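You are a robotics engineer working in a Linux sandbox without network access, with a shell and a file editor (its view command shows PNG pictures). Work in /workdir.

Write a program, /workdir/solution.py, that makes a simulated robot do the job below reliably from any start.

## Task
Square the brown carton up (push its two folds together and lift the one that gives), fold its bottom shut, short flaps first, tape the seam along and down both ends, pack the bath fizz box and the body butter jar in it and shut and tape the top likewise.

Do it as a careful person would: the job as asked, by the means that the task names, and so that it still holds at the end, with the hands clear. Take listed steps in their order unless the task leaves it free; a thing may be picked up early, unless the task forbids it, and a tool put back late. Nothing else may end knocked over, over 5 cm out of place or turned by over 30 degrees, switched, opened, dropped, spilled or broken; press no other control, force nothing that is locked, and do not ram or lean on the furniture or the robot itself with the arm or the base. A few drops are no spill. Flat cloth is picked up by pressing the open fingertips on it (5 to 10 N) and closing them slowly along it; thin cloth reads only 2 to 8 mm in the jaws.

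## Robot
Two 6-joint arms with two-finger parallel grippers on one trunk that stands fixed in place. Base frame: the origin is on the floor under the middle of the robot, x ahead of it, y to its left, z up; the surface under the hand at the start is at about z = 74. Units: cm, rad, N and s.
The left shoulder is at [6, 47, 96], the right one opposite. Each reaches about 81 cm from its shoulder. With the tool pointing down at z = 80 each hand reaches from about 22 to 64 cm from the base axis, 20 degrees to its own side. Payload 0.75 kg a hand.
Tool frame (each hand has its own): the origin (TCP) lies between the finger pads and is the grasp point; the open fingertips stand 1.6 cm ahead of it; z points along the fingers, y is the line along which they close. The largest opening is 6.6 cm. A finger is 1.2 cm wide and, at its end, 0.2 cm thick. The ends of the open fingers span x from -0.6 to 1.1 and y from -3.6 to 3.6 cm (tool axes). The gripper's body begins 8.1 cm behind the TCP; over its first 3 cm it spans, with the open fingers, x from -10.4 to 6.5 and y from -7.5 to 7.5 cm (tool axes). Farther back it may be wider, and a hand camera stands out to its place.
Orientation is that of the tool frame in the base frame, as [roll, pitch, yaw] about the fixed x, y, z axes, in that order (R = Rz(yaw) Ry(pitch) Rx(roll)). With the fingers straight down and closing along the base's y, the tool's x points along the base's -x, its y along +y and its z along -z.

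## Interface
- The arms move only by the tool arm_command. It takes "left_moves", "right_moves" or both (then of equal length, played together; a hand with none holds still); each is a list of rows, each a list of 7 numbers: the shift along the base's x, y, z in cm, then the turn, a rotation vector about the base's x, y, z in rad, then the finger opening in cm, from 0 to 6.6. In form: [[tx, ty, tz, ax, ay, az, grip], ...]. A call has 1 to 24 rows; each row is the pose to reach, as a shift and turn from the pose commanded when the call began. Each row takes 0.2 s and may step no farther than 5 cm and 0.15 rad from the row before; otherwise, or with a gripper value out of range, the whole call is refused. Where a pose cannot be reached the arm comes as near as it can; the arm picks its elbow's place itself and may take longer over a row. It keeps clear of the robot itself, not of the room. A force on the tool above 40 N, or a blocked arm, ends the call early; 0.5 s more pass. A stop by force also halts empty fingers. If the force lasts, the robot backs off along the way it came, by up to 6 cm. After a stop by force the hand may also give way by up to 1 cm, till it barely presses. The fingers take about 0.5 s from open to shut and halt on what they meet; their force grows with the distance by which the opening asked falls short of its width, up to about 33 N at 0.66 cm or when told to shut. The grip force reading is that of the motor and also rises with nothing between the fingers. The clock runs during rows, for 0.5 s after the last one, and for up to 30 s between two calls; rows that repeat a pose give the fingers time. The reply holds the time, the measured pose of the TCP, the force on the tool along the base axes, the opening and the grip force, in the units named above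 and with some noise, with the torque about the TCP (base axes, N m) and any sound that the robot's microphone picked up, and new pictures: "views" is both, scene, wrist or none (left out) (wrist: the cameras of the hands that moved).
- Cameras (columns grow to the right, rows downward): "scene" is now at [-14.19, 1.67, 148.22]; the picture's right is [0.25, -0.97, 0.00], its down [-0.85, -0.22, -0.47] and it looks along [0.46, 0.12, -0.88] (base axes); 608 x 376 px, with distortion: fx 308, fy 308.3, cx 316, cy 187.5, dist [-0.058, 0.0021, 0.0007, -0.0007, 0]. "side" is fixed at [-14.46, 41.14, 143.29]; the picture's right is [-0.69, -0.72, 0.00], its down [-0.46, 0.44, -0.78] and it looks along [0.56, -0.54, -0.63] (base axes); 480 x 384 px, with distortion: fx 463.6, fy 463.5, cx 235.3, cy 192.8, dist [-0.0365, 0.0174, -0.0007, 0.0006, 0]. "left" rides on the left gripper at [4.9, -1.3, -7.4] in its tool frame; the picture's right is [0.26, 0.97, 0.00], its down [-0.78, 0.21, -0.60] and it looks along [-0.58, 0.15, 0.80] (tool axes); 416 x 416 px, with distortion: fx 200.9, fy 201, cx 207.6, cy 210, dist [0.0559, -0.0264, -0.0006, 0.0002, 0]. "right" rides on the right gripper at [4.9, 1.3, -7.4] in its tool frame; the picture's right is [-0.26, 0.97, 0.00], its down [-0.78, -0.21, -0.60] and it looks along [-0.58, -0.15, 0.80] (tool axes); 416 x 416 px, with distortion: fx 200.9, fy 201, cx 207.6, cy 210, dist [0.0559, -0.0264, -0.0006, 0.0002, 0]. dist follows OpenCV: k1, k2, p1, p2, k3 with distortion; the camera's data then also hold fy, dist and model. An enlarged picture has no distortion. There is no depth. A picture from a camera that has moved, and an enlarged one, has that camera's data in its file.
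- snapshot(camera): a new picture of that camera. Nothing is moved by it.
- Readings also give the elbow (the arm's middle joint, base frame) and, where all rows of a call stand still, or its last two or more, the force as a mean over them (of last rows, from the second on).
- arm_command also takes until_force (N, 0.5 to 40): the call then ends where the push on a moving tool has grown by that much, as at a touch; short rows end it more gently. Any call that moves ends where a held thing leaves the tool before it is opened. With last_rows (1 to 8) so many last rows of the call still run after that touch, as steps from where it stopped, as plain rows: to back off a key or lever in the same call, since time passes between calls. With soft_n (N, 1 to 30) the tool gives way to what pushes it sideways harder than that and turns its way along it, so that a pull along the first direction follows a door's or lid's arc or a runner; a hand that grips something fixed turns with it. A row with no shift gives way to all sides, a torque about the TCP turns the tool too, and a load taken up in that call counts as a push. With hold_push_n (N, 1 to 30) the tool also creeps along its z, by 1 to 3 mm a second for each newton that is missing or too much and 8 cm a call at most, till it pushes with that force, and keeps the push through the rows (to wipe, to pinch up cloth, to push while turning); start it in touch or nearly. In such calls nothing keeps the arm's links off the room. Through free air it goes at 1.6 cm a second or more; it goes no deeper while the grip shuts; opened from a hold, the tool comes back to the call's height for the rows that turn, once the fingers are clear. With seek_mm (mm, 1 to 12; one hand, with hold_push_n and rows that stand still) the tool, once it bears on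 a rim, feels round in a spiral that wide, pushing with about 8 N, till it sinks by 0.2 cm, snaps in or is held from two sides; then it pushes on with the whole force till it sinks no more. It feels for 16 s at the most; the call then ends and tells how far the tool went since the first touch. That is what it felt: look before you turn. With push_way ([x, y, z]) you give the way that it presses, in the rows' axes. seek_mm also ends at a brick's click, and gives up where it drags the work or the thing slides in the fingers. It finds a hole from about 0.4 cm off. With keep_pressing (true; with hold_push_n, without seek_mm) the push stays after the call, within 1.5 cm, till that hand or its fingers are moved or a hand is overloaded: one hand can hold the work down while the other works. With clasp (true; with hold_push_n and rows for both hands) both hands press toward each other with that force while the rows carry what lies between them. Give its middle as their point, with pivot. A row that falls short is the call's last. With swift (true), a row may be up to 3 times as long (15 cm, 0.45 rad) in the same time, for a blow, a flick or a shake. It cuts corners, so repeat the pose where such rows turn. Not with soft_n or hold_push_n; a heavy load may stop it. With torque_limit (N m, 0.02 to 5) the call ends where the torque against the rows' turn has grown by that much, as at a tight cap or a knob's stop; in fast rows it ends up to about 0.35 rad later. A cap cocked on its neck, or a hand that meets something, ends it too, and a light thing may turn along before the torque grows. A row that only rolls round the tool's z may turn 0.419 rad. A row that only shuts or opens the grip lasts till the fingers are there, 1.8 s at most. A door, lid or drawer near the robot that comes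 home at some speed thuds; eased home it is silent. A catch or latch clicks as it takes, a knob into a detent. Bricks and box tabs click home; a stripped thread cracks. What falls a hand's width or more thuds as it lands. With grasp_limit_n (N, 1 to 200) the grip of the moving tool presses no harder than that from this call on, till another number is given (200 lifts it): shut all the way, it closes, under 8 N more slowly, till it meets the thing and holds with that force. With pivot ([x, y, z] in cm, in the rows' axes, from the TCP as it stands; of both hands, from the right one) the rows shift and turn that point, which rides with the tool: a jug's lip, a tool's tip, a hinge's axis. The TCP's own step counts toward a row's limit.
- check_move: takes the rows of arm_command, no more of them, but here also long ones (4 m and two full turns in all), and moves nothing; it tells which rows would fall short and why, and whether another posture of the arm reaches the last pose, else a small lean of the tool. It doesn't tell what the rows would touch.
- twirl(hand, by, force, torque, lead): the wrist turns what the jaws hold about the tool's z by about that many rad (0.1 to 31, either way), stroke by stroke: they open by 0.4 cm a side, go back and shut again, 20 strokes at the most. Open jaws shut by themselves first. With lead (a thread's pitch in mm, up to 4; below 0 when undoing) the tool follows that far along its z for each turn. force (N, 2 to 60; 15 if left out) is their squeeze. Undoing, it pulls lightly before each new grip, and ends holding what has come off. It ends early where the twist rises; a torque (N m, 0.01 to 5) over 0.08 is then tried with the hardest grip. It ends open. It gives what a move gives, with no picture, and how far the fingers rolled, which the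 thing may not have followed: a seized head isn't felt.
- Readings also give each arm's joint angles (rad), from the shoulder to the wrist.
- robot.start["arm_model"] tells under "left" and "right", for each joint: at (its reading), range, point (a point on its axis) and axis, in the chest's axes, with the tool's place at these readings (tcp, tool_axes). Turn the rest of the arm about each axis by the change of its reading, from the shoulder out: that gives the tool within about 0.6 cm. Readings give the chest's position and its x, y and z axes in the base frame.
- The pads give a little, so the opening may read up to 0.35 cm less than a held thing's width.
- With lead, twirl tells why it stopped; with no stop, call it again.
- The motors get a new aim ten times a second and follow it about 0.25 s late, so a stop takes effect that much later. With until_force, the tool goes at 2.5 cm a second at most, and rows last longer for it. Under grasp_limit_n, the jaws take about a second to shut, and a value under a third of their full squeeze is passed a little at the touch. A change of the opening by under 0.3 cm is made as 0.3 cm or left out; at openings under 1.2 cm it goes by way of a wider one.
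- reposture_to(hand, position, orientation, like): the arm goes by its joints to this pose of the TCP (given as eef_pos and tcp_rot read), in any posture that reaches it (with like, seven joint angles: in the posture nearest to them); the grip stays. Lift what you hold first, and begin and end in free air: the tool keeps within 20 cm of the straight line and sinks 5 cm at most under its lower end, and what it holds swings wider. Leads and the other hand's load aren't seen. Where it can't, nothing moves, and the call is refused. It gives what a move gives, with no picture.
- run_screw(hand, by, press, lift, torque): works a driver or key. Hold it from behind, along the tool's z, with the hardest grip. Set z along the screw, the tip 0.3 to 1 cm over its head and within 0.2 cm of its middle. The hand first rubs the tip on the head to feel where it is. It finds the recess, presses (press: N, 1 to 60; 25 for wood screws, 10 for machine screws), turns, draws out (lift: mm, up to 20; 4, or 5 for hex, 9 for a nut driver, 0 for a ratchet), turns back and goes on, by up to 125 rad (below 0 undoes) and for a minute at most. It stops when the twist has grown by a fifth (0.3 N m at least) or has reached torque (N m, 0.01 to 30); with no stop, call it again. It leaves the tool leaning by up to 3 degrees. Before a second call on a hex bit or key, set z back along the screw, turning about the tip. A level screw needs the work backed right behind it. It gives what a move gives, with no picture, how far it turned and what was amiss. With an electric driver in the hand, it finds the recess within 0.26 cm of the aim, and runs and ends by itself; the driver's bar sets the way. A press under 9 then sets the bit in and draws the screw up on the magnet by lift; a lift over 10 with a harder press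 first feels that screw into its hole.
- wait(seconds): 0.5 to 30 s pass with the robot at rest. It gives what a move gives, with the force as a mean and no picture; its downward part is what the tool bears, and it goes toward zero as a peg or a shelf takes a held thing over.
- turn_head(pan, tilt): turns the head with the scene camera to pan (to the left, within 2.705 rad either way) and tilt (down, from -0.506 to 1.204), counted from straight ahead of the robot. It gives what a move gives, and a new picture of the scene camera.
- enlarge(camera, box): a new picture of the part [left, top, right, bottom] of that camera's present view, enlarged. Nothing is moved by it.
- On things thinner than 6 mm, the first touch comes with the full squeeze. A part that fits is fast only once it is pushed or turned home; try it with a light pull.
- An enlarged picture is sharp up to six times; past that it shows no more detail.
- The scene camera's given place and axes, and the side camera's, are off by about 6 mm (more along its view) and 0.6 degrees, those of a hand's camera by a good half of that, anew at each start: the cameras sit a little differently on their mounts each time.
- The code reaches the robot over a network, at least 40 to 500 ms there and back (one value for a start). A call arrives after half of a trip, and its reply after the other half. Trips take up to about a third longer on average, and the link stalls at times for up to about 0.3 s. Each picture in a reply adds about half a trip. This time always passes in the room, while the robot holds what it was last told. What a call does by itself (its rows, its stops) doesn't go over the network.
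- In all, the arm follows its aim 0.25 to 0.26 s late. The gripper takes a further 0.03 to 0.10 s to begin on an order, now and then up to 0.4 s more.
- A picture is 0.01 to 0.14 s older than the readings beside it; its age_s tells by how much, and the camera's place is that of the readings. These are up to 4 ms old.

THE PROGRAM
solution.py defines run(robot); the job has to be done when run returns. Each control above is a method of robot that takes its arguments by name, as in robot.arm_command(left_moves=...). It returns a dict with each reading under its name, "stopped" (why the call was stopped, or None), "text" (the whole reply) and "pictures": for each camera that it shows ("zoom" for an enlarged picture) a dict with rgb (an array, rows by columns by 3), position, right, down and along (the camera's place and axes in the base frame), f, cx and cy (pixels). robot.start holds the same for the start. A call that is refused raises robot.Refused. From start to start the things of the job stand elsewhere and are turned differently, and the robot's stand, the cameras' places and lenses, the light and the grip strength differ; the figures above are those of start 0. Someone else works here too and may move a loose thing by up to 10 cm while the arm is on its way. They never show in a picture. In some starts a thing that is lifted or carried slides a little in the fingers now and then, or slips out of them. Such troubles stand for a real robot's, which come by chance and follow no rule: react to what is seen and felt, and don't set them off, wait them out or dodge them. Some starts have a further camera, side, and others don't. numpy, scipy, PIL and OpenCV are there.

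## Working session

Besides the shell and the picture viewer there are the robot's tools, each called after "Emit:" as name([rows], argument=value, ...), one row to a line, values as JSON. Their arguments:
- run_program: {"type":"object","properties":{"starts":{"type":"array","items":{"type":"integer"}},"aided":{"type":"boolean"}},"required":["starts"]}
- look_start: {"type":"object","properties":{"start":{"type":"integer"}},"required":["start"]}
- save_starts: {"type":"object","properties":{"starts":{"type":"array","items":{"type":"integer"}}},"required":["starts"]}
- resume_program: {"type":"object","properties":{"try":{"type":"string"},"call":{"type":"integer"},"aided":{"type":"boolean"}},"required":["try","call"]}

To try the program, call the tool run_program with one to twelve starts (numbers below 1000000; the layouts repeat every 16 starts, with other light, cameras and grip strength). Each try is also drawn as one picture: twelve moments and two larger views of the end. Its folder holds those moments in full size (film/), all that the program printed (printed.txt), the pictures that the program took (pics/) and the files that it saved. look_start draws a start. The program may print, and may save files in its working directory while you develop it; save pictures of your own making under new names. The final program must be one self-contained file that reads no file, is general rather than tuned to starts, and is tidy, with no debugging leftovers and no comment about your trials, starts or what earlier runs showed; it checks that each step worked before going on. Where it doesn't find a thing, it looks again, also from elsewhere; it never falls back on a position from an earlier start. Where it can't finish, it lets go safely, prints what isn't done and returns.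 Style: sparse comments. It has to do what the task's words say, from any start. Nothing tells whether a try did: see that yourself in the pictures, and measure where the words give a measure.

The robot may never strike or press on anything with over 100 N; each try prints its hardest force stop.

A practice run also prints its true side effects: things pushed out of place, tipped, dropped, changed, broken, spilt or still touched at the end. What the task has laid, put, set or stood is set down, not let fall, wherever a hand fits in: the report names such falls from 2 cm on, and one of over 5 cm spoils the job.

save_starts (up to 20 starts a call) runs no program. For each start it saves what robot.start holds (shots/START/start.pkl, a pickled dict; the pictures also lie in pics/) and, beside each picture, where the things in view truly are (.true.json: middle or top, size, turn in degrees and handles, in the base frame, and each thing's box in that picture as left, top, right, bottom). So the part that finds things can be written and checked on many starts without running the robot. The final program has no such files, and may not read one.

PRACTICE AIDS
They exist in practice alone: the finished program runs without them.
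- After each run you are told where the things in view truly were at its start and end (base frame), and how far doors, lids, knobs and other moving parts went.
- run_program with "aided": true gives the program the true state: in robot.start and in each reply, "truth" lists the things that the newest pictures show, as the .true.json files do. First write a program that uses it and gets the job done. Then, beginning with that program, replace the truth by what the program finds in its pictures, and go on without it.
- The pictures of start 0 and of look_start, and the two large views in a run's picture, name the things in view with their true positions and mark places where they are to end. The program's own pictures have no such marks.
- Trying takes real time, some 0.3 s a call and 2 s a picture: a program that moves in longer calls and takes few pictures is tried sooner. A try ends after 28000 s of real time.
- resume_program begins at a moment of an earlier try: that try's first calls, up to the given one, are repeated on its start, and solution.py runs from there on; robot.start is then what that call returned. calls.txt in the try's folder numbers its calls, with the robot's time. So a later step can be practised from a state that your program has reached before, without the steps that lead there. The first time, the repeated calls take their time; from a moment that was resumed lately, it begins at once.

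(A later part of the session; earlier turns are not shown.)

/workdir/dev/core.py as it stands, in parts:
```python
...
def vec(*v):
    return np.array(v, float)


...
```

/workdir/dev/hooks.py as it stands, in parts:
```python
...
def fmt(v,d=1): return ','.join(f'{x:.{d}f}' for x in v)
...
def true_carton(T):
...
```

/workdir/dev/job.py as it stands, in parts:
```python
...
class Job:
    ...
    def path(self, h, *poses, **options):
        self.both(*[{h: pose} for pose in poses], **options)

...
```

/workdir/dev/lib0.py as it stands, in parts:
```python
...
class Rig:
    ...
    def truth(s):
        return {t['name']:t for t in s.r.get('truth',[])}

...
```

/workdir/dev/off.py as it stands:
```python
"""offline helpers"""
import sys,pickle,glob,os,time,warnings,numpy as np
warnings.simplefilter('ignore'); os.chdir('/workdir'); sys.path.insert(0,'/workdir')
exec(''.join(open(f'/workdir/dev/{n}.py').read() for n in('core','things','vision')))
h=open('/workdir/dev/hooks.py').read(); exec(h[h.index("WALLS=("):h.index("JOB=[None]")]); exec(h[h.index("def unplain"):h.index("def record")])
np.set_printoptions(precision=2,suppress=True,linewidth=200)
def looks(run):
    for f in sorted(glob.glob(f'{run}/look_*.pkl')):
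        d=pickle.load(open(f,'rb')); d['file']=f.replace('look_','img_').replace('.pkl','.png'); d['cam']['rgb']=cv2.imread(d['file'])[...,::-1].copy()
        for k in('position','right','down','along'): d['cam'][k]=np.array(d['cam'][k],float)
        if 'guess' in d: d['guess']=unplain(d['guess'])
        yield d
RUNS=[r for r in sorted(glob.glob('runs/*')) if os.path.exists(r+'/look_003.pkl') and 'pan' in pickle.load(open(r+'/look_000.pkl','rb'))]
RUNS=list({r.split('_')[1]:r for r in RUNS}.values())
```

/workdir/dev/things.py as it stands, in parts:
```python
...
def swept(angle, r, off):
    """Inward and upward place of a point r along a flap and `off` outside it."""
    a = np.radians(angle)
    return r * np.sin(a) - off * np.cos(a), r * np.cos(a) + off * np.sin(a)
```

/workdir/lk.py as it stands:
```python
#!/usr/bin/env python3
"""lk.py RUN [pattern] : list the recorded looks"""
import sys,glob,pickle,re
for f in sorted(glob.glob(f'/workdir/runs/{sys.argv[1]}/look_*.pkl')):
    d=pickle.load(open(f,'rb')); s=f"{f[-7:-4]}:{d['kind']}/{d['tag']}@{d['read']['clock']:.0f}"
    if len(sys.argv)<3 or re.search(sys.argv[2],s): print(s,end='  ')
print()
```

```bash
cd /workdir && cat dev/core.py dev/things.py
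```

```text
from contextlib import suppress
from dataclasses import dataclass, replace

import cv2
import numpy as np
from scipy.optimize import least_squares
from scipy.spatial.transform import Rotation as Rot

HANDS = ('left', 'right')
X, Y, Z = np.eye(3)
TIP = 1.6
STIFFNESS = np.array([130, 300, 400, 45, 80, 30]) * 100


class Trouble(Exception):
    """A step that cannot be carried out."""


class Stopped(Trouble):
    """A move that ended on force."""


class Dropped(Trouble):
    """A held thing has left the fingers."""


def vec(*v):
    return np.array(v, float)


def unit(v):
    v = np.asarray(v, float)
    return v / np.linalg.norm(v)


def expm(w):
    return cv2.Rodrigues(np.asarray(w, float))[0]


def logm(R):
    return Rot.from_matrix(R).as_rotvec()


def turn(axis, deg):
    return expm(unit(axis) * np.radians(deg))


def heading(deg):
    return turn(Z, deg) @ X


def frame(z, x=None, y=None):
    z = unit(z)
    if x is None:
        x = np.cross(y, z)
    x = unit(x - z * (x @ z))
    return np.column_stack([x, np.cross(z, x), z])


DOWN = frame(-Z, y=Y)


def about_y(a):
    return expm(Y * a)


def about_z(a):
    return expm(Z * a)


class Arm:
    """Kinematics of one arm, and the lag that friction gives its joints."""

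    def __init__(self, start, side):
        model = start['arm_model'][side]
        self.used = [i for i, a in enumerate(model['axis']) if np.any(a)]
        points = np.array(model['point'])[self.used] + start['chest position']
        self.limits = np.array(model['range'])[self.used]
        self.shoulder = points[1]
        self.upper = np.linalg.norm(points[2] - points[1])
        self.fore = np.linalg.norm(points[4] - points[2])
        self.hand = np.linalg.norm(vec(*model['tcp']) + start['chest position'] - points[4])
        upper, ahead = points[2] - points[1], np.cross(model['axis'][self.used[1]], Z)
        self.crook = np.arctan2(upper @ ahead, upper[2]) - model['at'][self.used[1]]
        self.sense = np.sign(model['axis'][0][2])
        self.grip = start[side + '_opening']
        self.trim = np.zeros((2, 6))
        self.load = None

    def links(self, q):
        """Elbow, wrist, and the tool's position and orientation."""
        s = self.sense
        base = about_z(s * q[0])
        fore = base @ about_y(q[1] + q[2])
        R = fore @ about_z(s * q[3]) @ about_y(q[4]) @ about_z(s * q[5])
        elbow = self.shoulder + self.upper * (base @ about_y(q[1] + self.crook))[:, 2]
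        wrist = elbow + self.fore * fore[:, 2]
        return elbow, wrist, wrist + self.hand * R[:, 2], R

    def fk(self, q):
        return self.links(q)[2:]

    def ik(self, p, R, bend=1, roll=0.0):
        """Joints with the wrist bent the given way, or None. The last one may stop a little short."""
        w = p - self.hand * R[:, 2] - self.shoulder
        d, a, b = np.linalg.norm(w), self.upper, self.fore
        if not 10 < d < a + b - 0.5:
            return None
        aim, drop = np.arctan2(w[1], w[0]), np.arccos(w[2] / d)
        q2 = drop - np.arccos((a * a + d * d - b * b) / (2 * a * d)) - self.crook
        pitch = drop + np.arccos((b * b + d * d - a * a) / (2 * b * d))
        M = (about_z(aim) @ about_y(pitch)).T @ R
        s = self.sense
        q = vec(s * aim, q2, pitch - q2, s * np.arctan2(bend * M[1, 2], bend * M[0, 2]),
                bend * np.arccos(np.clip(M[2, 2], -1, 1)), s * np.arctan2(bend * M[2, 1], -bend * M[2, 0]))
        limit = self.limits[5, 1] - 0.05
        q[5] = np.clip(min((k for k in q[5] + 2 * np.pi * np.arange(-1, 2) if abs(k) < limit + 0.35),
                           key=lambda k: abs(k - roll)), -limit, limit)
        return q if self.slack(q) > 0.04 else None

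    def within(self, p, R, grip):
        """Draws a pose that is a little too far away back toward the shoulder."""
        back = unit(self.shoulder + self.hand * R[:, 2] - p)
        for d in np.arange(0, 4, 0.25):
            if self.nearest(p + (d - 0.25) * back, R, self.q) is not None:
                return p + d * back, R, grip
        return p, R, grip

    def slack(self, q):
        return min((q - self.limits[:, 0]).min(), (self.limits[:, 1] - q).min())

    def nearest(self, p, R, q):
        found = [s for s in (self.ik(p, R, 1, q[5]), self.ik(p, R, -1, q[5])) if s is not None]
        return min(found, key=lambda s: np.abs(s - q).max(), default=None)

    def sag(self, q):
        """How far the joints give under what the hand carries."""
        if not self.load:
            return 0
        weight, point = self.load
        heights = np.array([p[2] + R[2] @ point for p, R in map(self.fk, q + np.eye(7, 6) / 1e4)])
        return 1e4 * (heights[:6] - heights[6]) * weight / STIFFNESS

    def lag_band(self, q):
        reach = np.hypot(*(self.links(q)[1] - self.shoulder)[:2])
        return vec((-4, 1, -3, -6, -5, -6), (3, 8 + 0.8 * reach, 17, 3, 6, 4)) / 1e3 + self.trim


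class Rig:
    """Cartesian moves of both arms, with their friction made up for."""

    def __init__(self, robot):
        self.robot = robot
        self.read = robot.start
        self.heard = ''
        self.cams = dict(robot.start.get('pictures') or {})
        self.arm = {h: Arm(robot.start, h) for h in HANDS}
        for h in HANDS:
            self.sync(h)

    def pos(self, h):
        return vec(*self.read[h + '_eef_pos'])

    def rot(self, h):
        return Rot.from_euler('xyz', self.read[h + '_tcp_rot']).as_matrix()

    def tip(self, h):
        return self.pos(h) + TIP * self.rot(h)[:, 2]

    def joints(self, h):
        return np.array(self.read[h + '_joint angles'])[self.arm[h].used]

    def force(self, h):
        return vec(*self.read[h + '_force'])

    def opening(self, h):
        return self.read[h + '_opening']

    def lag(self, h):
        return self.pos(h) - self.arm[h].p

    def take(self, reply):
        if 'left_eef_pos' in reply:
            self.read = reply
        self.cams.update(reply.get('pictures') or {})
        self.heard += str(reply.get('heard') or '')
        return reply

    def sync(self, h):
        """After a stop the arm holds where it is."""
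        a = self.arm[h]
        a.q = self.joints(h)
        a.off = np.mean(a.lag_band(a.q), axis=0)
        a.p, a.R = a.fk(a.q)
        a.sent = a.fk(a.q - a.off + a.sag(a.q))

    def repose(self, h, q=None):
        """Goes to these joints by the robot's own means; the commanded pose is then known."""
        a = self.arm[h]
        q = self.joints(h) if q is None else q
        p, R = a.fk(q)
        like = np.zeros(7)
        like[a.used] = q
        self.take(self.robot.reposture_to(hand=h, position=p.tolist(), like=like.tolist(),
                                          orientation=Rot.from_matrix(R).as_euler('xyz').tolist()))
        self.sync(h)
        a.sent, a.off = (p, R), a.q - q

    def stretch(self, start, aim, speed, spin, free):
        """Joints, row by row: along a straight line, or (`free`) by the joints."""
        ends = {h: self.arm[h].fk(q) for h, q in start.items()}
        swing = {h: logm(aim[h][1] @ ends[h][1].T) for h in start}

        def joints(h, k, near):
            a, (p, R) = self.arm[h], ends[h]
            if free:
                q = a.ik(*aim[h][:2], np.sign(start[h][4]), start[h][5])
                q = None if q is None else start[h] + (q - start[h]) * k
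            else:
                q = a.nearest(p + (aim[h][0] - p) * k, expm(swing[h] * k) @ R, near)
            if q is None:
                raise Trouble(f'the {h} hand cannot reach {np.round(aim[h][0])}')
            return q

        n = max(max(np.linalg.norm(aim[h][0] - ends[h][0]) / speed,
                    np.linalg.norm(swing[h]) / spin) for h in start)
        n = max(1, int(np.ceil(n / 0.2 - 1e-3)))
        rows, done, todo = [start], 0.0, [k / n for k in range(n, 0, -1)]
        while todo:
            row = {h: joints(h, todo[-1], rows[-1][h]) for h in start}
            if max(np.abs(row[h] - rows[-1][h]).max() for h in start) < 0.22:
                rows.append(row)
                done = todo.pop()
            elif todo[-1] - done > 0.002:
                todo.append((done + todo[-1]) / 2)
            else:
                raise Trouble('a wrist would have to flip over')
        return rows[1:]

    def plan(self, paths, speed, spin, free):
        """Rows of (aim, joints, lag, pose to send, grip) for each hand."""
        rows = {h: [] for h in paths}
        last = {h: (self.arm[h].p, self.arm[h].R, self.arm[h].grip) for h in paths}
        q, off = ({h: getattr(self.arm[h], key) for h in paths} for key in ('q', 'off'))
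        for step in zip(*paths.values()):
            last = {h: self.arm[h].within(*(old if new is None else new for new, old in zip(s, last[h])))
                    for h, s in zip(paths, step)}
            for row in self.stretch(dict(q), last, speed, spin, free):
                for h, new in row.items():
                    a = self.arm[h]
                    low, high = a.lag_band(new)
                    off[h] = np.clip(off[h] - 6 * (new - q[h]), np.minimum(low, off[h]), np.maximum(high, off[h]))
                    q[h] = new
                    rows[h].append((a.fk(new), new, off[h], a.fk(new - off[h] + a.sag(new)), last[h][2]))
        return rows

    def move(self, paths, speed=14.0, spin=0.55, free=False, **options):
        """Follows lists of (position, orientation, grip), None for 'as it is'. False if stopped."""
        for h in paths if free else ():
            self.arm[h].trim[:] = 0
        rows = self.plan(paths, min(speed, 20), min(spin, 0.65), free)
        sent = {h: self.arm[h].sent for h in rows}
        ready = []
        for step in zip(*rows.values()):
            step = dict(zip(rows, step))
            swing = {h: logm(r[3][1] @ sent[h][1].T) for h, r in step.items()}
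            n = int(max(max(np.linalg.norm(r[3][0] - sent[h][0]) / 4.9, np.linalg.norm(swing[h]) / 0.148)
                        for h, r in step.items())) + 1
            for k in range(1, n + 1):
                ready.append({h: (*r[:3], (sent[h][0] + (r[3][0] - sent[h][0]) * k / n,
                                           expm(swing[h] * k / n) @ sent[h][1]), *r[4:])
                              for h, r in step.items()})
            sent = {h: r[3] for h, r in step.items()}
        for i in range(0, len(ready), 24):
            part = ready[i:i + 24]
            moves = {h + '_moves': [[*(r[h][3][0] - self.arm[h].sent[0]).tolist(),
                                     *logm(r[h][3][1] @ self.arm[h].sent[1].T).tolist(),
                                     float(np.clip(r[h][4], 0, 6.6))] for r in part] for h in rows}
            reply = self.take(self.robot.arm_command(**moves, **options))
            for h, r in part[-1].items():
                a = self.arm[h]
                (a.p, a.R), a.q, a.off, a.sent, a.grip = r
            short = [h for h in rows if any(k.startswith(h + ' hand out of reach') for k in reply)]
            if reply['stopped'] or short:
                for h in HANDS if reply['stopped'] else short:
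                    self.sync(h)
                return False
        return True

    def swing(self, poses, bend, **options):
        """Goes by the joints to poses with the wrists bent the given way."""
        before, after = {}, {}
        for h, (p, R, grip) in poses.items():
            a = self.arm[h]
            q = a.ik(p, R, bend)
            if q is None:
                raise Trouble(f'the {h} hand cannot reach {np.round(p)}')
            if a.q[4] * bend < 0:
                ways = np.clip((bend * vec(-0.3, 0.3) - a.q[4]) / (q[4] - a.q[4]), 0, 1)
                near, after[h] = (a.q + (q - a.q) * k for k in ways)
                before[h] = [(*a.fk(near), grip)]
        if before:
            self.move(before, free=True, **options)
        for h, q in after.items():
            self.repose(h, q)
        return self.move({h: [pose] for h, pose in poses.items()}, free=True, **options)

    def go(self, h, p=None, R=None, grip=None, **options):
        return self.move({h: [(p, R, grip)]}, **options)

    def shift(self, h, d, **options):
        return self.go(h, self.arm[h].p + d, **options)

    def settle(self, *hands):
        """In free air: takes up what the hands are still off their aims."""
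        for h in hands:
            a = self.arm[h]
            now = self.joints(h)
            band, lag = a.lag_band(now), a.off + now - a.q
            for edge, out in enumerate((-1, 1)):
                beyond = out * (lag - band[edge])
                a.trim[edge] += out * np.where(beyond > 0, beyond, beyond / 2 * (out * (a.off - band[edge]) > -1e-4))
            a.q, a.off = now, lag
        self.move({h: [(None, None, None)] for h in hands})


def project(cam, points):
    d = np.asarray(points, float) - cam['position']
    depth = np.maximum(d @ cam['along'], 1)
    x, y = d @ cam['right'] / depth, d @ cam['down'] / depth
    if 'dist' in cam:
        k1, k2, p1, p2, k3 = cam['dist']
        r2 = np.minimum(x * x + y * y, 2)
        s = 1 + k1 * r2 + k2 * r2 ** 2 + k3 * r2 ** 3
        x, y = (x * s + 2 * p1 * x * y + p2 * (r2 + 2 * x * x),
                y * s + p1 * (r2 + 2 * y * y) + 2 * p2 * x * y)
    return np.stack([cam['cx'] + cam['f'] * x, cam['cy'] + cam.get('fy', cam['f']) * y], -1)


TABLE = 74.0
SIDE = {'left': 1, 'right': -1}
LYING, BOTTOM_UP, ON_END, TOP_UP = 0, 90, 180, 270
OPEN, SHUT = (0, 0, 0, 0), (90, 90, 90, 90)
ROLLER, GRIP, HELD_AT = vec(23.5, -3.4, 0), vec(5, 0, 0.2), vec(3.7, 0, -0.4)
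TIPPED = turn(X, 180) @ turn(Y, 52)


def wrap(deg, period=360):
    return (deg + period / 2) % period - period / 2


def bearing(v):
    return np.degrees(np.arctan2(v[1], v[0]))


@dataclass
class Flat:
    """The flat carton; yaw points from the short panel on top to the long one."""
    mid: np.ndarray
    yaw: float


@dataclass
class Carton:
    """The opened carton. Flaps are the upper left, right, far and near one; 90 is shut."""
    mid: np.ndarray
    yaw: float
    roll: float
    skew: float = 0.0
    flaps: tuple = OPEN

    @property
    def U(self):
        return heading(self.yaw)

    @property
    def V(self):
        return heading(self.yaw + 90)

    def at(self, u, v, h):
        """A point along, across and above the middle of the rim."""
        return self.mid + u * self.U + v * self.V + (h + (15.8 if self.roll == BOTTOM_UP else 8.4)) * Z


@dataclass
class Good:
    """A thing to pack: the middle of its top, the heading of its length, and its height."""
    top: np.ndarray
    yaw: float
    height: float


def swept(angle, r, off):
    """Inward and upward place of a point r along a flap and `off` outside it."""
    a = np.radians(angle)
    return r * np.sin(a) - off * np.cos(a), r * np.cos(a) + off * np.sin(a)
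```

```bash
cd /workdir && cat dev/hooks.py res.py st.sh dev/tips.py
```

```text
import json, pickle, os, sys, re, traceback
np.set_printoptions(precision=2, suppress=True, linewidth=160)
MOCK='mock' in os.getcwd()
def log(*a):
    with open('log.txt','a') as f: print(*a, file=f)
def truth(g): return {t['name']:t for t in g.read.get('truth') or []}
def fmt(v,d=1): return ','.join(f'{x:.{d}f}' for x in v)
WALLS=('front','right','back','left')
def parts_model(c,R,th,fl):
    d=vec(np.cos(th),0,np.sin(th)); n=vec(-np.sin(th),0,np.cos(th)); out={}
    for w,mid,inw,h in(('front',-7.525*d,Z,4.3),('back',7.525*d,-Z,4.3),('right',10.5*X,n,3.9),('left',-10.5*X,-n,3.9)):
        m=mid-0.175*inw
        out['brown carton'+('' if w=='front' else f' {w} wall'),'centre']=m
        for e,s in(('top',1),('bottom',-1)):
            f=np.radians(fl.get((w,e),0)); p=m+s*h*Y
            out[f'brown carton {w} {e} flap','pivot']=p; out[f'brown carton {w} {e} flap','centre']=p+3.8*(s*Y*np.cos(f)+inw*np.sin(f))
    return {k:c+R@v for k,v in out.items()}
class CT: pass
def carton_truth(T):
    fl={(w,e):T[f'brown carton {w} {e} flap']['now'] for w in WALLS for e in('top','bottom') if f'brown carton {w} {e} flap' in T}
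    ths=[T[f'brown carton {w} wall']['now'] if w!='back' else 180-T['brown carton back wall']['now'] for w in WALLS[1:] if f'brown carton {w} wall' in T]
    best=None
    for th in ([np.mean(ths)] if ths else range(0,136,1)):
        M=parts_model(np.zeros(3),np.eye(3),np.radians(th),fl); K=[k for k in M if k[0] in T and k[1] in T[k[0]]]
        if len(K)<3: return None
        A=np.array([M[k] for k in K]); B=np.array([T[k[0]][k[1]] for k in K]); a,b=A.mean(0),B.mean(0)
        r,e=Rot.align_vectors(B-b,A-a)
        if best is None or e<best[0]: best=(e,th,r.as_matrix(),b-r.as_matrix()@a)
    t=CT(); t.err,t.th,t.R,t.c=best; t.fl=fl; return t
def true_carton(T):
    t=carton_truth(T)
    if t is None: return None
    top=t.R[:,1]; mid=vec(t.c[0],t.c[1],TABLE)
    if abs(top[2])<0.7: return Carton(mid,bearing(top),LYING,90-t.th)
    U=t.R[:,0]*np.sign(t.R[0,0]); V=np.cross(Z,U); e='top' if top[2]>0 else 'bottom'
    short=t.R@vec(np.cos(np.radians(t.th)),0,np.sin(np.radians(t.th))); s=np.sign(short@V)
    order=(('back','front') if s>0 else ('front','back'))+(('right','left') if t.R[0,0]>0 else ('left','right'))
    return Carton(mid,bearing(U),TOP_UP if top[2]>0 else BOTTOM_UP,wrap(bearing(short*s)-bearing(V)),tuple(t.fl.get((w,e),np.nan) for w in order))
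def gun_truth(T,R0):
    from scipy.optimize import least_squares
    t=T.get('red tape gun')
    if not t: return None
    c,o=vec(*t['centre']),vec(*t['handles'][0])
    def res(w):
        R=expm(w)@R0; dy=(np.arctan2(R[1,0],R[0,0])-np.radians(t['yaw'])+np.pi)%(2*np.pi)-np.pi
        return np.r_[(R@vec(9.34,1.70,0)-(c-o))/0.05, dy*np.hypot(*R[:2,0])/0.006, (np.arccos(np.clip(R[2,2],-1,1))-np.radians(t['tilt']))/0.006, w/0.2]
    R=expm(least_squares(res,np.zeros(3)).x)@R0
    return (o+c-R@vec(9.34,1.70,0))/2, R
JOB=[None]
def caller():
    f=sys._getframe(2); names=[]
    while f:
        if f.f_code.co_name not in('move','path','both','fly','go','shift','run','swing','<lambda>','park','logged','look','gauge','view','carry','place','rolls','on_wall','on_top','look_flat','look_for','look_for_gun','stance') and f.f_locals.get('self') is not None and not names:
            if isinstance(f.f_locals['self'],Job): return f'{f.f_code.co_name}:{f.f_lineno-__import__('inspect').unwrap(getattr(Job,f.f_code.co_name,f)).__code__.co_firstlineno if hasattr(Job,f.f_code.co_name) else 0}'
        f=f.f_back
    return '?'
def cstate(g,tag='',hands=HANDS):
    T=truth(g); t=carton_truth(T); out=f"{tag} t={g.read['clock']:.0f} "; job=JOB[0]; c=None
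    if t:
        c=true_carton(T); out+=f"c={fmt(t.c)} y{c.yaw:.0f} th={t.th:.0f} "
        tilt=np.degrees(np.arcsin(np.clip(t.R[2,1],-1,1)))
        if c.roll==LYING: out+=f"e1z={t.R[2,0]:.2f} "
        else: out+='F['+' '.join('-' if np.isnan(f) else f'{f:.0f}' for f in c.flaps)+'] '
        if 1.5<abs(tilt)<88.5: out+=f'pitch={tilt:.0f} '
    for h in hands:
        p=g.tip(h)
        if c and c.roll!=LYING: p=(p-c.at(0,0,0))@np.column_stack([c.U,c.V,Z])
        out+=f"| {h[0]} {fmt(p)} e={fmt(g.lag(h))} F={fmt(g.force(h),0)} "
        if g.arm[h].grip==0 and g.opening(h)>0.15: out+=f'o={g.opening(h):.1f}/{g.read[h+"_gripper_force"]:.0f} '
    if job and g.arm['right'].load and g.opening('right')>1 and g.arm['right'].grip==0:
        m=gun_truth(T,g.rot('right')@job.held[1])
        if m and c:
            F=np.column_stack([c.U,c.V,Z]); est=g.pos('right')+g.rot('right')@(job.held[0]+job.held[1]@ROLLER); r=m[0]+m[1]@ROLLER
            out+=f"| roller {fmt((r-c.at(0,0,0))@F)} d={fmt((r-est)@F)} lean={np.degrees(np.arctan2(m[1][:,0]@c.U,-m[1][2,0])):.0f} T={vec(*g.read['right_ft_torque'])@c.V:.2f} f={fmt(g.force('right')@F,0)} "
    if 'pack' in tag:
        for n in('bath fizz box','body butter jar'):
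            if n in T and c: out+=f"| {n[-3:]} {fmt((vec(*T[n]['centre'])-c.at(0,0,0))@np.column_stack([c.U,c.V,Z]))} t{T[n]['tilt']} "
    log(out+(' STOP '+g.read['stopped'][11:90] if g.read['stopped'] else '')+''.join(' SHORT '+str(v)[:110] for k,v in g.read.items() if 'out of reach' in k)+''.join(f' {k}={v}' for k,v in g.read.items() if k=='heard'))
    with open('truth.jsonl','a') as fo: fo.write(json.dumps({'tag':tag,'t':g.read['clock'],'truth':g.read.get('truth'),'aim':{h:[g.arm[h].p.tolist(),g.arm[h].R.tolist()] for h in HANDS},'sent':{h:[v.tolist() for v in g.arm[h].sent] for h in HANDS},'r':{k:v for k,v in g.read.items() if k not in('pictures','truth','arm_model','text')}})+'\n')
_move=Rig.move
def logged(self,paths,*a,**k):
    ok=_move(self,paths,*a,**k); cstate(self,caller(),tuple(paths)); return ok
Rig.move=logged
_within=Arm.within
def within(self,p,R,grip):
    r=_within(self,p,R,grip); d=np.linalg.norm(r[0]-p)
    if d>0.1: log(f'CLAMP {caller()} {d:.1f} {fmt(p,0)}')
    return r
Arm.within=within
def plain(o):
    if isinstance(o,dict) and set(o)<={'box','jar'}: return {k:plain(v) for k,v in o.items()}
    if isinstance(o,(Carton,Flat,Good)): return ('@'+type(o).__name__,dict(o.__dict__))
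    return o
def unplain(o):
    if isinstance(o,dict) and set(o)<={'box','jar'}: return {k:unplain(v) for k,v in o.items()}
    if isinstance(o,tuple) and len(o)==2 and isinstance(o[0],str) and o[0][:1]=='@': return globals()[o[0][1:]](**o[1])
    return o
def record(g,kind,cam,**more):
    n=len([f for f in os.listdir('.') if f.startswith('look_')])
    cv2.imwrite(f'img_{n:03d}.png',cam['rgb'][...,::-1],[cv2.IMWRITE_PNG_COMPRESSION,1])
    pickle.dump({'kind':kind,'tag':caller(),'cam':{k:v for k,v in cam.items() if k!='rgb'},'truth':truth(g),'read':{k:v for k,v in g.read.items() if k not in('pictures','truth','arm_model','text')},**{k:plain(v) for k,v in more.items()}},open(f'look_{n:03d}.pkl','wb'))
def save_ck(job,name):
    g=job.rig; g.take(g.robot.wait(seconds=0.5))
    pickle.dump({'arm':{h:dict(g.arm[h].__dict__) for h in HANDS},'cams':g.cams,'read':g.read,'job':{k:plain(v) for k,v in job.__dict__.items() if k not in('rig','eyes')},'eyes':{k:plain(v) for k,v in job.eyes.__dict__.items() if k not in('rig','last')}},open(f'ck_{name}.pkl','wb'))
    log(f"CK {name} {g.read['clock']}")
def load_ck(robot,path):
    d=pickle.load(open(path,'rb')); g=Rig.__new__(Rig); g.robot=robot; g.read=robot.start if 'left_eef_pos' in robot.start and not MOCK else d['read']; g.cams=d['cams']; g.arm={}; g.heard=''
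    for h in HANDS:
        g.arm[h]=Arm.__new__(Arm); g.arm[h].__dict__.update(d['arm'][h])
        if isinstance(g.arm[h].load,np.ndarray): g.arm[h].load=None
        if MOCK: robot.q[h]=g.arm[h].q; robot.cmd[h]=g.arm[h].sent
    job=Job.__new__(Job); job.rig=g; job.eyes=Eyes(g); job.__dict__.update({k:unplain(v) for k,v in d['job'].items()}); job.eyes.__dict__.update({k:unplain(v) for k,v in d['eyes'].items()})
    return job
def watch(name,err):
    f=getattr(Eyes,name)
    def g(self,*a,**k):
        self.rig.note=(name,a); r=f(self,*a,**k)
        try: e=err(self.rig,truth(self.rig),r,*a) if r is not None and truth(self.rig) else ''
        except Exception as x: e='?'
        log(f'SEE {name} {caller()} {"NONE" if r is None else r if isinstance(r,(bool,np.bool_)) else fmt(np.r_[r.mid[:2],r.yaw,r.skew,r.flaps],0) if isinstance(r,Carton) else ""} err {e} m={fmt(LASTM[0],2)}'); return r
    setattr(Eyes,name,g)
LASTM=[()]
if not MOCK:
    _match=Picture.match
    def match(self,m): LASTM[0]=_match(self,m); return LASTM[0]
    Picture.match=match
    _shot=Eyes.shot
    def shot(self,reply,name):
        cam=_shot(self,reply,name); n=getattr(self.rig,'note',('?',())); record(self.rig,n[0],cam,name=name,args=[plain(a) for a in n[1]],head={k:v for k,v in (self.head or {}).items() if k!='rgb'},error=self.error,table=self.table); return cam
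    Eyes.shot=shot
    def e_carton(g,T,r,*a):
        t=true_carton(T); return fmt(np.r_[(r.mid-t.mid)[:2],r.yaw-t.yaw,abs(r.skew)-abs(t.skew)])+' F'+fmt(np.subtract(r.flaps,t.flaps),0)+('' if t.roll==r.roll else ' WRONG ROLL')
    def e_flat(g,T,r,*a): t=carton_truth(T); return fmt(np.r_[(r.mid-t.c)[:2],wrap(r.yaw-bearing(t.R[:,0]))])
    def e_gun(g,T,r,*a): o,R=gun_truth(T,r[1]); return fmt(np.r_[r[0]-o,wrap(bearing(r[1][:,0])-bearing(R[:,0]))])
    def e_held(g,T,r,p,Q):
        o,R=gun_truth(T,Q@r[1]); V=unit(-R[:,2]*(1,1,0)); return fmt((p+Q@(r[0]+r[1]@ROLLER)-o-R@ROLLER)@np.column_stack([np.cross(V,Z),V,Z]))+' grip '+fmt(-r[1].T@r[0]-HELD_AT)+' rot '+fmt(np.degrees(logm(TIPPED.T@r[1])),0)
    def e_good(g,T,r,n,*a): t=T[{'box':'bath fizz box','jar':'body butter jar'}[n]]; return fmt(np.r_[r.top[:2]-t['centre'][:2],r.top[2]-t['foot_top_z'][1]])
    for n,e in(('carton',e_carton),('stance',e_carton),('flat',e_flat),('gun',e_gun),('held_gun',e_held),('good',e_good),('close_up',e_good),('gun_stays',lambda *a:''),('taped',lambda *a:''),('packed',e_good)): watch(n,e)
_retreat=Job.retreat
def retreat(self,*hands):
    e=sys.exc_info()[1]
    if e: log('RETRY',traceback.format_exc()[-500:]); print(f"retry t={self.rig.read['clock']:.0f}",traceback.extract_tb(e.__traceback__)[1].name,str(e)[:70])
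    _retreat(self,*hands)
Job.retreat=retreat
def sabotage(name):
    f=getattr(Job,name)
    def g(self,*a):
        r=f(self,*a); key=f'{name}{self.carton.roll}'
        if key in FORCE: FORCE.remove(key); raise Trouble('forced')
        return r
    g.__wrapped__=f; setattr(Job,name,g)
def run(robot):
    for n in {k.rstrip('0123456789') for k in FORCE}: sabotage(n)
    job=load_ck(robot,CK) if CK else Job(robot); JOB[0]=job
    for i,(_,step,hands) in enumerate(job.steps()):
        if i<=STAGE or i>LAST: continue
        log(f'== {i} {step.__name__}')
        try: job.persist(step,hands)
        except Exception as e:
            log('FAILED',traceback.format_exc()[-900:]); print('FAILED in',i,step.__name__,repr(e)[:150])
            if MOCK: raise
            return
        save_ck(job,str(i))
    print('done')
if MOCK:
    _drag=Job.drag
    def drag(self,flat,goal,angle):
        _drag(self,flat,goal,angle); self.eyes.moved=(goal,flat.yaw+angle)
    Job.drag=drag
    Job.squeeze=lambda self,hands,across,first,last,pinch:(self.both(hands((first+last)/2)),(first+last)/2)[1]
    _lift=Job.lift_fold; Job.lift_fold=lambda self,*a:(_lift(self,*a),self.both({h:tip_at(a[0].mid+SIDE[h]*17.2*Y+(0.3 if h=="left" else 7)*Z,inward(h,0,20),0) for h in HANDS}),True)[2]
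#!/usr/bin/env python3
"""res.py FILES LAST [RUN CK [STAGE]] : builds solution.py, prints the call number to resume from"""
import sys,re,os,glob
src=''.join(open(f'/workdir/dev/{n}.py').read() for n in sys.argv[1].split(','))+f'\nLAST={sys.argv[2]}\n'
if len(sys.argv)>3:
    run=sys.argv[3]; d=f'/workdir/runs/{run}'
    t=float(re.search(rf'CK {sys.argv[4]} (\S+)',open(d+'/log.txt').read()).group(1))
    L=[l.split() for l in open(d+'/calls.txt') if l[0].isdigit()]
    k=min((l for l in L if 'wait' in l),key=lambda l:abs(float(l[1])-t)); print('resume',run,'call',k)
    src+=f"\nCK={d+'/ck_'+sys.argv[4]+'.pkl'!r}\nSTAGE={sys.argv[-1]}\n"
else: src+="\nCK=None\nSTAGE=-1\n"
src+=f"FORCE={os.environ.get('FORCE','').split()!r}\n"
open('/workdir/solution.py','w').write(src)
#!/bin/bash
# st.sh RUN FROM TO [N] [WIDTH] : condensed log of the stages
awk "/^== $2 /,/^== $3 /" runs/$1/log.txt | grep -vE '^  |Traceback|^$|^RETRY|^retreat|^CK' | sed -E 's/e1z=\S+ //; s/ t=[0-9]+//; s/-0\.0([, ])/0\1/g; s/([ ,=-])0\./\1./g; s/^([a-z]{4})[a-z_]*:/\1:/; s/the force on the tool passed its limit//; s/<run_path>.//; s/ m=.*//; s/,(85.9|78.5) / /; s/ th=(89|90|91)//' | head -${4:-60} | cut -c1-${5:-150}
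exec(open('/workdir/dev/off.py').read())
run=sys.argv[1]; ims=[]
L={int(d['file'][-7:-4]):d for d in looks('runs/'+run)}
for n in map(int,sys.argv[2:]):
    d=L[n]; cam=remounted(d['cam'],d['error'],{k:np.array(v) for k,v in d['head'].items()}) if d['name']!='left' else d['cam']
    im=d['cam']['rgb'].copy(); r=d['read']
    for h in HANDS:
        p=vec(*r[h+'_eef_pos']); R=Rot.from_euler('xyz',r[h+'_tcp_rot']).as_matrix(); o=r[h+'_opening']
        for s in(-1,1):
            pts=project(cam,[p+R@vec(x,s*(o/2+0.1),z) for x,z in((-.6,1.6),(.6,1.6))])
            cv2.line(im,*[tuple(int(v) for v in q) for q in pts],(255,0,255),1)
    ims.append(cv2.resize(im,(600,600)))
W=np.hstack(ims) if len(ims)<4 else np.vstack([np.hstack(ims[:2]),np.hstack(ims[2:4])])
cv2.imwrite('/tmp/tips.png',W[...,::-1])
```

```bash
cd /workdir && python3 dev/tips.py 070_start22 35 36 37 48; ./lk.py 070_start22 | sed -n 30,64p; grep -n "fold_right" runs/070_start22/log.txt | cut -c1-190
```

```text
164:fold_right_flap:4 t=680 c=37.1,-4.8,78.5 y-16 th=90 F[-50 -49 87 103] | r 7.4,-16.9,10.4 e=0.0,-0.1,-0.1 F=3,2,4 
165:fold_right_flap:5 t=681 c=37.1,-4.8,78.5 y-16 th=90 F[-50 -49 87 103] | r 7.3,-15.3,7.2 e=-0.0,0.1,0.0 F=3,-0,5 
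166:fold_right_flap:6 t=682 c=37.1,-4.8,78.5 y-16 th=90 F[-50 -49 87 103] | r 7.2,-15.4,7.0 e=-0.1,0.0,-0.2 F=5,3,1 
167:fold_right_flap:7 t=683 c=37.1,-4.8,78.5 y-16 th=90 F[-50 -49 87 103] | r 7.4,-12.2,4.3 e=0.1,-0.0,0.0 F=-8,-5,4 
168:fold_right_flap:8 t=685 c=37.1,-4.8,78.5 y-16 th=90 F[-50 -49 87 103] | r 7.6,-12.3,4.2 e=0.3,-0.1,0.0 F=-0,2,2 o=2.3/0 
169:fold_right_flap:10 t=691 c=37.1,-4.8,78.5 y-16 th=90 F[-50 38 87 103] | r 7.6,-4.3,5.1 e=0.3,-0.1,0.5 F=-13,-16,4 o=1.1/6 
170:SEE carton fold_right_flap:12 37,-5,-16,0,-55,33,90,100 err 0.1,-0.2,0.2,-0.4 F-5,-5,3,-3 m=0.62,0.03,0.14
171:fold_right_flap:13 t=693 c=37.1,-4.8,78.5 y-16 th=90 F[-50 41 87 103] | r 7.6,-3.9,4.9 e=0.1,-0.2,0.8 F=12,11,4 o=1.4/5 
172:fold_right_flap:14 t=694 c=37.2,-4.6,78.5 y-15 th=90 F[-50 49 87 103] | r 7.6,-2.2,4.3 e=0.2,-0.4,0.3 F=14,10,2 
173:fold_right_flap:15 t=697 c=37.4,-4.4,78.5 y-14 th=90 F[-50 66 88 104] | r 7.6,-1.5,4.2 e=0.4,0.1,2.3 F=-4,-9,25 
174:SEE carton fold_right_flap:17 38,-5,-13,0,-58,69,90,90 err 0.2,-0.2,0.1,-0.4 F-8,3,2,-14 m=0.63,0.02,0.15
175:fold_right_flap:18 t=698 c=37.9,-4.0,78.5 y-10 th=90 F[-50 67 88 103] | r 7.6,-2.3,3.5 e=0.6,0.3,3.0 F=-22,-20,26 
176:SEE carton fold_right_flap:19 38,-4,-10,0,-66,71,90,90 err 0.3,-0.2,0.2,-0.4 F-16,4,2,-13 m=0.62,0.02,0.16
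181:    self.fold_right_flap()
228:fold_right_flap:4 t=780 c=36.8,-5.2,78.5 y-18 th=90 F[-50 -53 87 104] | r 7.3,-17.4,10.0 e=-0.0,-0.0,-0.0 F=1,3,4 
229:fold_right_flap:5 t=781 c=36.8,-5.2,78.5 y-18 th=90 F[-50 -53 87 104] | r 7.2,-15.7,6.8 e=-0.2,0.1,0.0 F=1,-2,4 
230:fold_right_flap:6 t=782 c=36.8,-5.2,78.5 y-18 th=90 F[-50 -53 87 104] | r 7.3,-15.7,6.6 e=-0.1,0.1,-0.1 F=-10,-1,2 
231:fold_right_flap:7 t=783 c=36.8,-5.2,78.5 y-18 th=90 F[-50 -53 87 104] | r 7.5,-12.3,3.9 e=0.1,0.0,-0.2 F=-8,-6,3 
232:fold_right_flap:8 t=785 c=36.8,-5.2,78.5 y-18 th=90 F[-50 -53 87 104] | r 7.6,-12.3,3.8 e=0.2,0.0,-0.2 F=-4,-1,4 o=2.6/0 
233:fold_right_flap:10 t=791 c=36.8,-5.2,78.5 y-18 th=90 F[-50 38 87 104] | r 7.7,-4.4,4.8 e=0.2,-0.2,0.2 F=-12,-13,4 o=1.3/4 
234:SEE carton fold_right_flap:12 37,-5,-18,0,-55,33,90,100 err 0.1,-0.1,0.2,-0.4 F-5,-5,3,-4 m=0.62,0.03,0.13
235:fold_right_flap:13 t=794 c=36.8,-5.1,78.5 y-18 th=90 F[-50 41 87 103] | r 7.7,-4.0,4.6 e=0.2,-0.3,0.6 F=14,12,3 o=1.6/5 
236:fold_right_flap:14 t=795 c=36.9,-5.1,78.5 y-17 th=90 F[-50 50 87 103] | r 7.6,-1.9,4.3 e=0.1,-0.4,0.3 F=13,11,1 
237:fold_right_flap:15 t=797 c=37.1,-4.8,78.5 y-15 th=90 F[-50 66 88 104] | r 7.6,-1.3,4.2 e=0.4,0.2,2.3 F=-4,-9,26 
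238:SEE carton fold_right_flap:17 37,-5,-15,0,-58,70,90,90 err 0.3,-0.2,0.1,-0.4 F-8,4,2,-14 m=0.63,0.01,0.13
239:fold_right_flap:18 t=800 c=37.7,-4.4,78.5 y-13 th=90 F[-50 66 88 103] | r 7.6,-2.1,3.7 e=0.0,0.0,0.1 F=0,-2,3  STOP row 3 (right hand): the force on the tool passed its limit at 40 N (th
289:fold_right_flap:4 t=880 c=36.6,-5.0,78.5 y-18 th=90 F[-50 -47 88 104] | r 7.5,-16.6,10.6 e=0.0,-0.0,-0.1 F=2,-0,4 
290:fold_right_flap:5 t=880 c=36.6,-5.0,78.5 y-18 th=90 F[-50 -47 88 104] | r 7.5,-15.1,7.3 e=0.0,-0.0,-0.1 F=3,-1,5 
291:fold_right_flap:6 t=881 c=36.6,-5.0,78.5 y-18 th=90 F[-50 -47 88 104] | r 7.3,-15.1,7.2 e=-0.1,0.1,-0.2 F=8,3,-1 
292:fold_right_flap:7 t=883 c=36.6,-5.0,78.5 y-18 th=90 F[-50 -47 88 104] | r 7.6,-12.0,4.6 e=0.1,-0.0,0.2 F=-7,-6,3 
293:fold_right_flap:8 t=885 c=36.6,-5.0,78.5 y-18 th=90 F[-50 -47 88 104] | r 7.7,-12.0,4.4 e=0.3,-0.1,0.1 F=-1,0,3 o=1.7/0 
294:fold_right_flap:10 t=890 c=36.6,-5.0,78.5 y-18 th=90 F[-50 39 88 104] | r 7.8,-4.2,5.1 e=0.3,-0.2,0.5 F=-11,-15,2 o=1.1/4 
295:SEE carton fold_right_flap:12 37,-5,-18,0,-55,33,90,100 err 0.1,-0.1,0.3,-0.4 F-5,-6,2,-4 m=0.63,0.02,0.14
296:fold_right_flap:13 t=892 c=36.6,-5.0,78.5 y-18 th=90 F[-50 43 88 104] | r 7.8,-3.7,4.8 e=0.2,-0.2,0.7 F=13,13,4 o=1.4/3 
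297:fold_right_flap:14 t=894 c=36.7,-5.0,78.5 y-18 th=90 F[-50 53 88 104] | r 7.7,-1.6,4.2 e=0.2,-0.3,0.2 F=13,12,2 
298:fold_right_flap:15 t=896 c=36.9,-4.7,78.5 y-17 th=90 F[-50 67 89 104] | r 7.7,-1.1,4.2 e=0.4,0.1,2.3 F=-6,-12,25 
299:SEE carton fold_right_flap:17 37,-5,-16,0,-59,71,90,90 err 0.3,-0.2,0.3,-0.4 F-9,5,1,-14 m=0.63,0.01,0.14
300:fold_right_flap:18 t=898 c=37.1,-4.6,78.5 y-12 th=90 F[-50 75 89 103] | r 7.7,-1.9,2.9 e=0.5,0.4,2.3 F=-6,-5,20 
301:SEE carton fold_right_flap:19 37,-5,-12,0,-66,80,90,90 err 0.3,-0.2,0.0,-0.4 F-16,5,1,-13 m=0.63,0.01,0.15
```

View /tmp/tips.png

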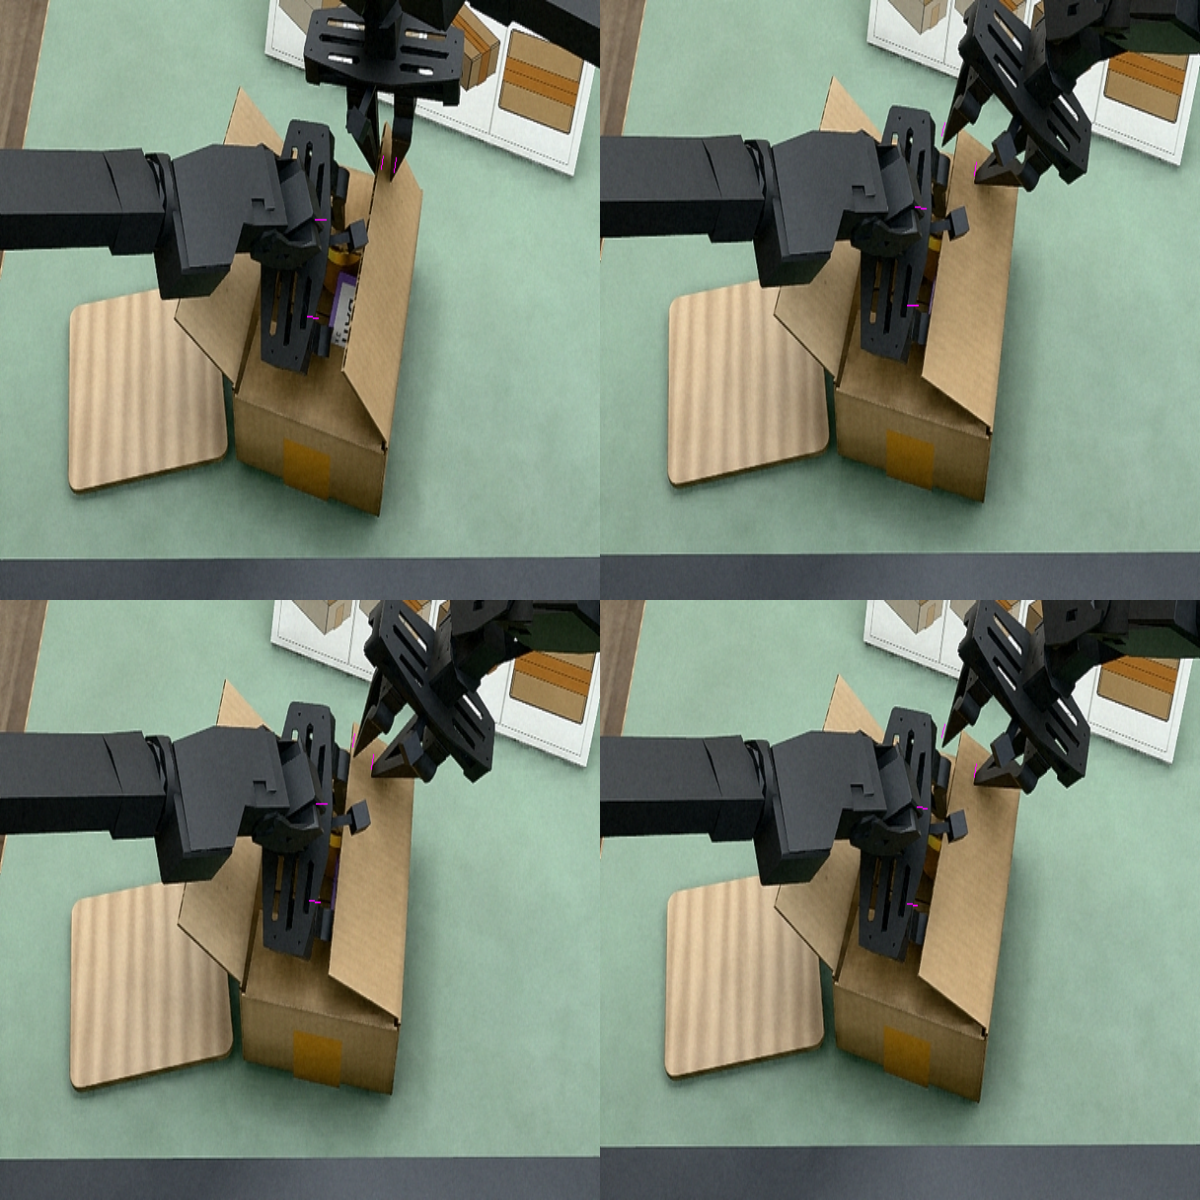

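```bash
cd /workdir && cat dev/off.py; cat > dev/jam.py <<'E'
exec(open('/workdir/dev/off.py').read())
import glob
for run in sorted(glob.glob('runs/06[89]*')+glob.glob('runs/07*')):
    if not os.path.exists(run+'/truth.jsonl'): continue
    for l in open(run+'/truth.jsonl'):
        if '"fold_right_flap' not in l[:40]: continue
        d=json.loads(l); r=d['r']
        if not d['truth']: continue
        c=true_carton({t['name']:t for t in d['truth']})
        if c is None or not c.flaps[1]>52: continue
        p=vec(*r['left_eef_pos']); R=Rot.from_euler('xyz',r['left_tcp_rot']).as_matrix()
        i,u=swept(c.flaps[1],7.6,0); E=np.array([(c.at(k,i-7.7,0.4+u)-p)@R for k in(-10.5,10.5)])
        at=lambda y:E[0]+(E[1]-E[0])*(y-E[0,1])/(E[1,1]-E[0,1])
        s=np.sign(E[0,1]); F=np.column_stack([c.U,c.V,Z])
        print(run[5:],d['tag'][-2:],c.roll,f'{c.flaps[1]:.0f} Fz={r["right_force"][2]:.0f}','ltip',fmt((p+1.6*R[:,2]-c.at(0,0,0))@F),'edge@4',fmt(at(4*s)),'@7.5',fmt(at(7.5*s)),'LF',fmt(vec(*r['left_force'])@F,0))
E
python3 dev/jam.py
```

```text
"""offline helpers"""
import sys,pickle,glob,os,time,warnings,numpy as np
warnings.simplefilter('ignore'); os.chdir('/workdir'); sys.path.insert(0,'/workdir')
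exec(''.join(open(f'/workdir/dev/{n}.py').read() for n in('core','things','vision')))
h=open('/workdir/dev/hooks.py').read(); exec(h[h.index("WALLS=("):h.index("JOB=[None]")]); exec(h[h.index("def unplain"):h.index("def record")])
np.set_printoptions(precision=2,suppress=True,linewidth=200)
def looks(run):
    for f in sorted(glob.glob(f'{run}/look_*.pkl')):
        d=pickle.load(open(f,'rb')); d['file']=f.replace('look_','img_').replace('.pkl','.png'); d['cam']['rgb']=cv2.imread(d['file'])[...,::-1].copy()
        for k in('position','right','down','along'): d['cam'][k]=np.array(d['cam'][k],float)
        if 'guess' in d: d['guess']=unplain(d['guess'])
        yield d
RUNS=[r for r in sorted(glob.glob('runs/*')) if os.path.exists(r+'/look_003.pkl') and 'pan' in pickle.load(open(r+'/look_000.pkl','rb'))]
RUNS=list({r.split('_')[1]:r for r in RUNS}.values())Traceback (most recent call last):
  File "/workdir/dev/jam.py", line 7, in <module>
    d=json.loads(l); r=d['r']
      ^^^^
NameError: name 'json' is not defined. Did you forget to import 'json'?
```

```bash
cd /workdir && sed -i 's/^import glob/import glob,json/' dev/jam.py && python3 dev/jam.py
```

```text
Traceback (most recent call last):
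  File "/workdir/dev/jam.py", line 15, in <module>
    print(run[5:],d['tag'][-2:],c.roll,f'{c.flaps[1]:.0f} Fz={r["right_force"][2]:.0f}','ltip',fmt((p+1.6*R[:,2]-c.at(0,0,0))@F),'edge@4',fmt(at(4*s)),'@7.5',fmt(at(7.5*s)),'LF',fmt(vec(*r['left_force'])@F,0))
                                                                                               ^^^
NameError: name 'fmt' is not defined
```

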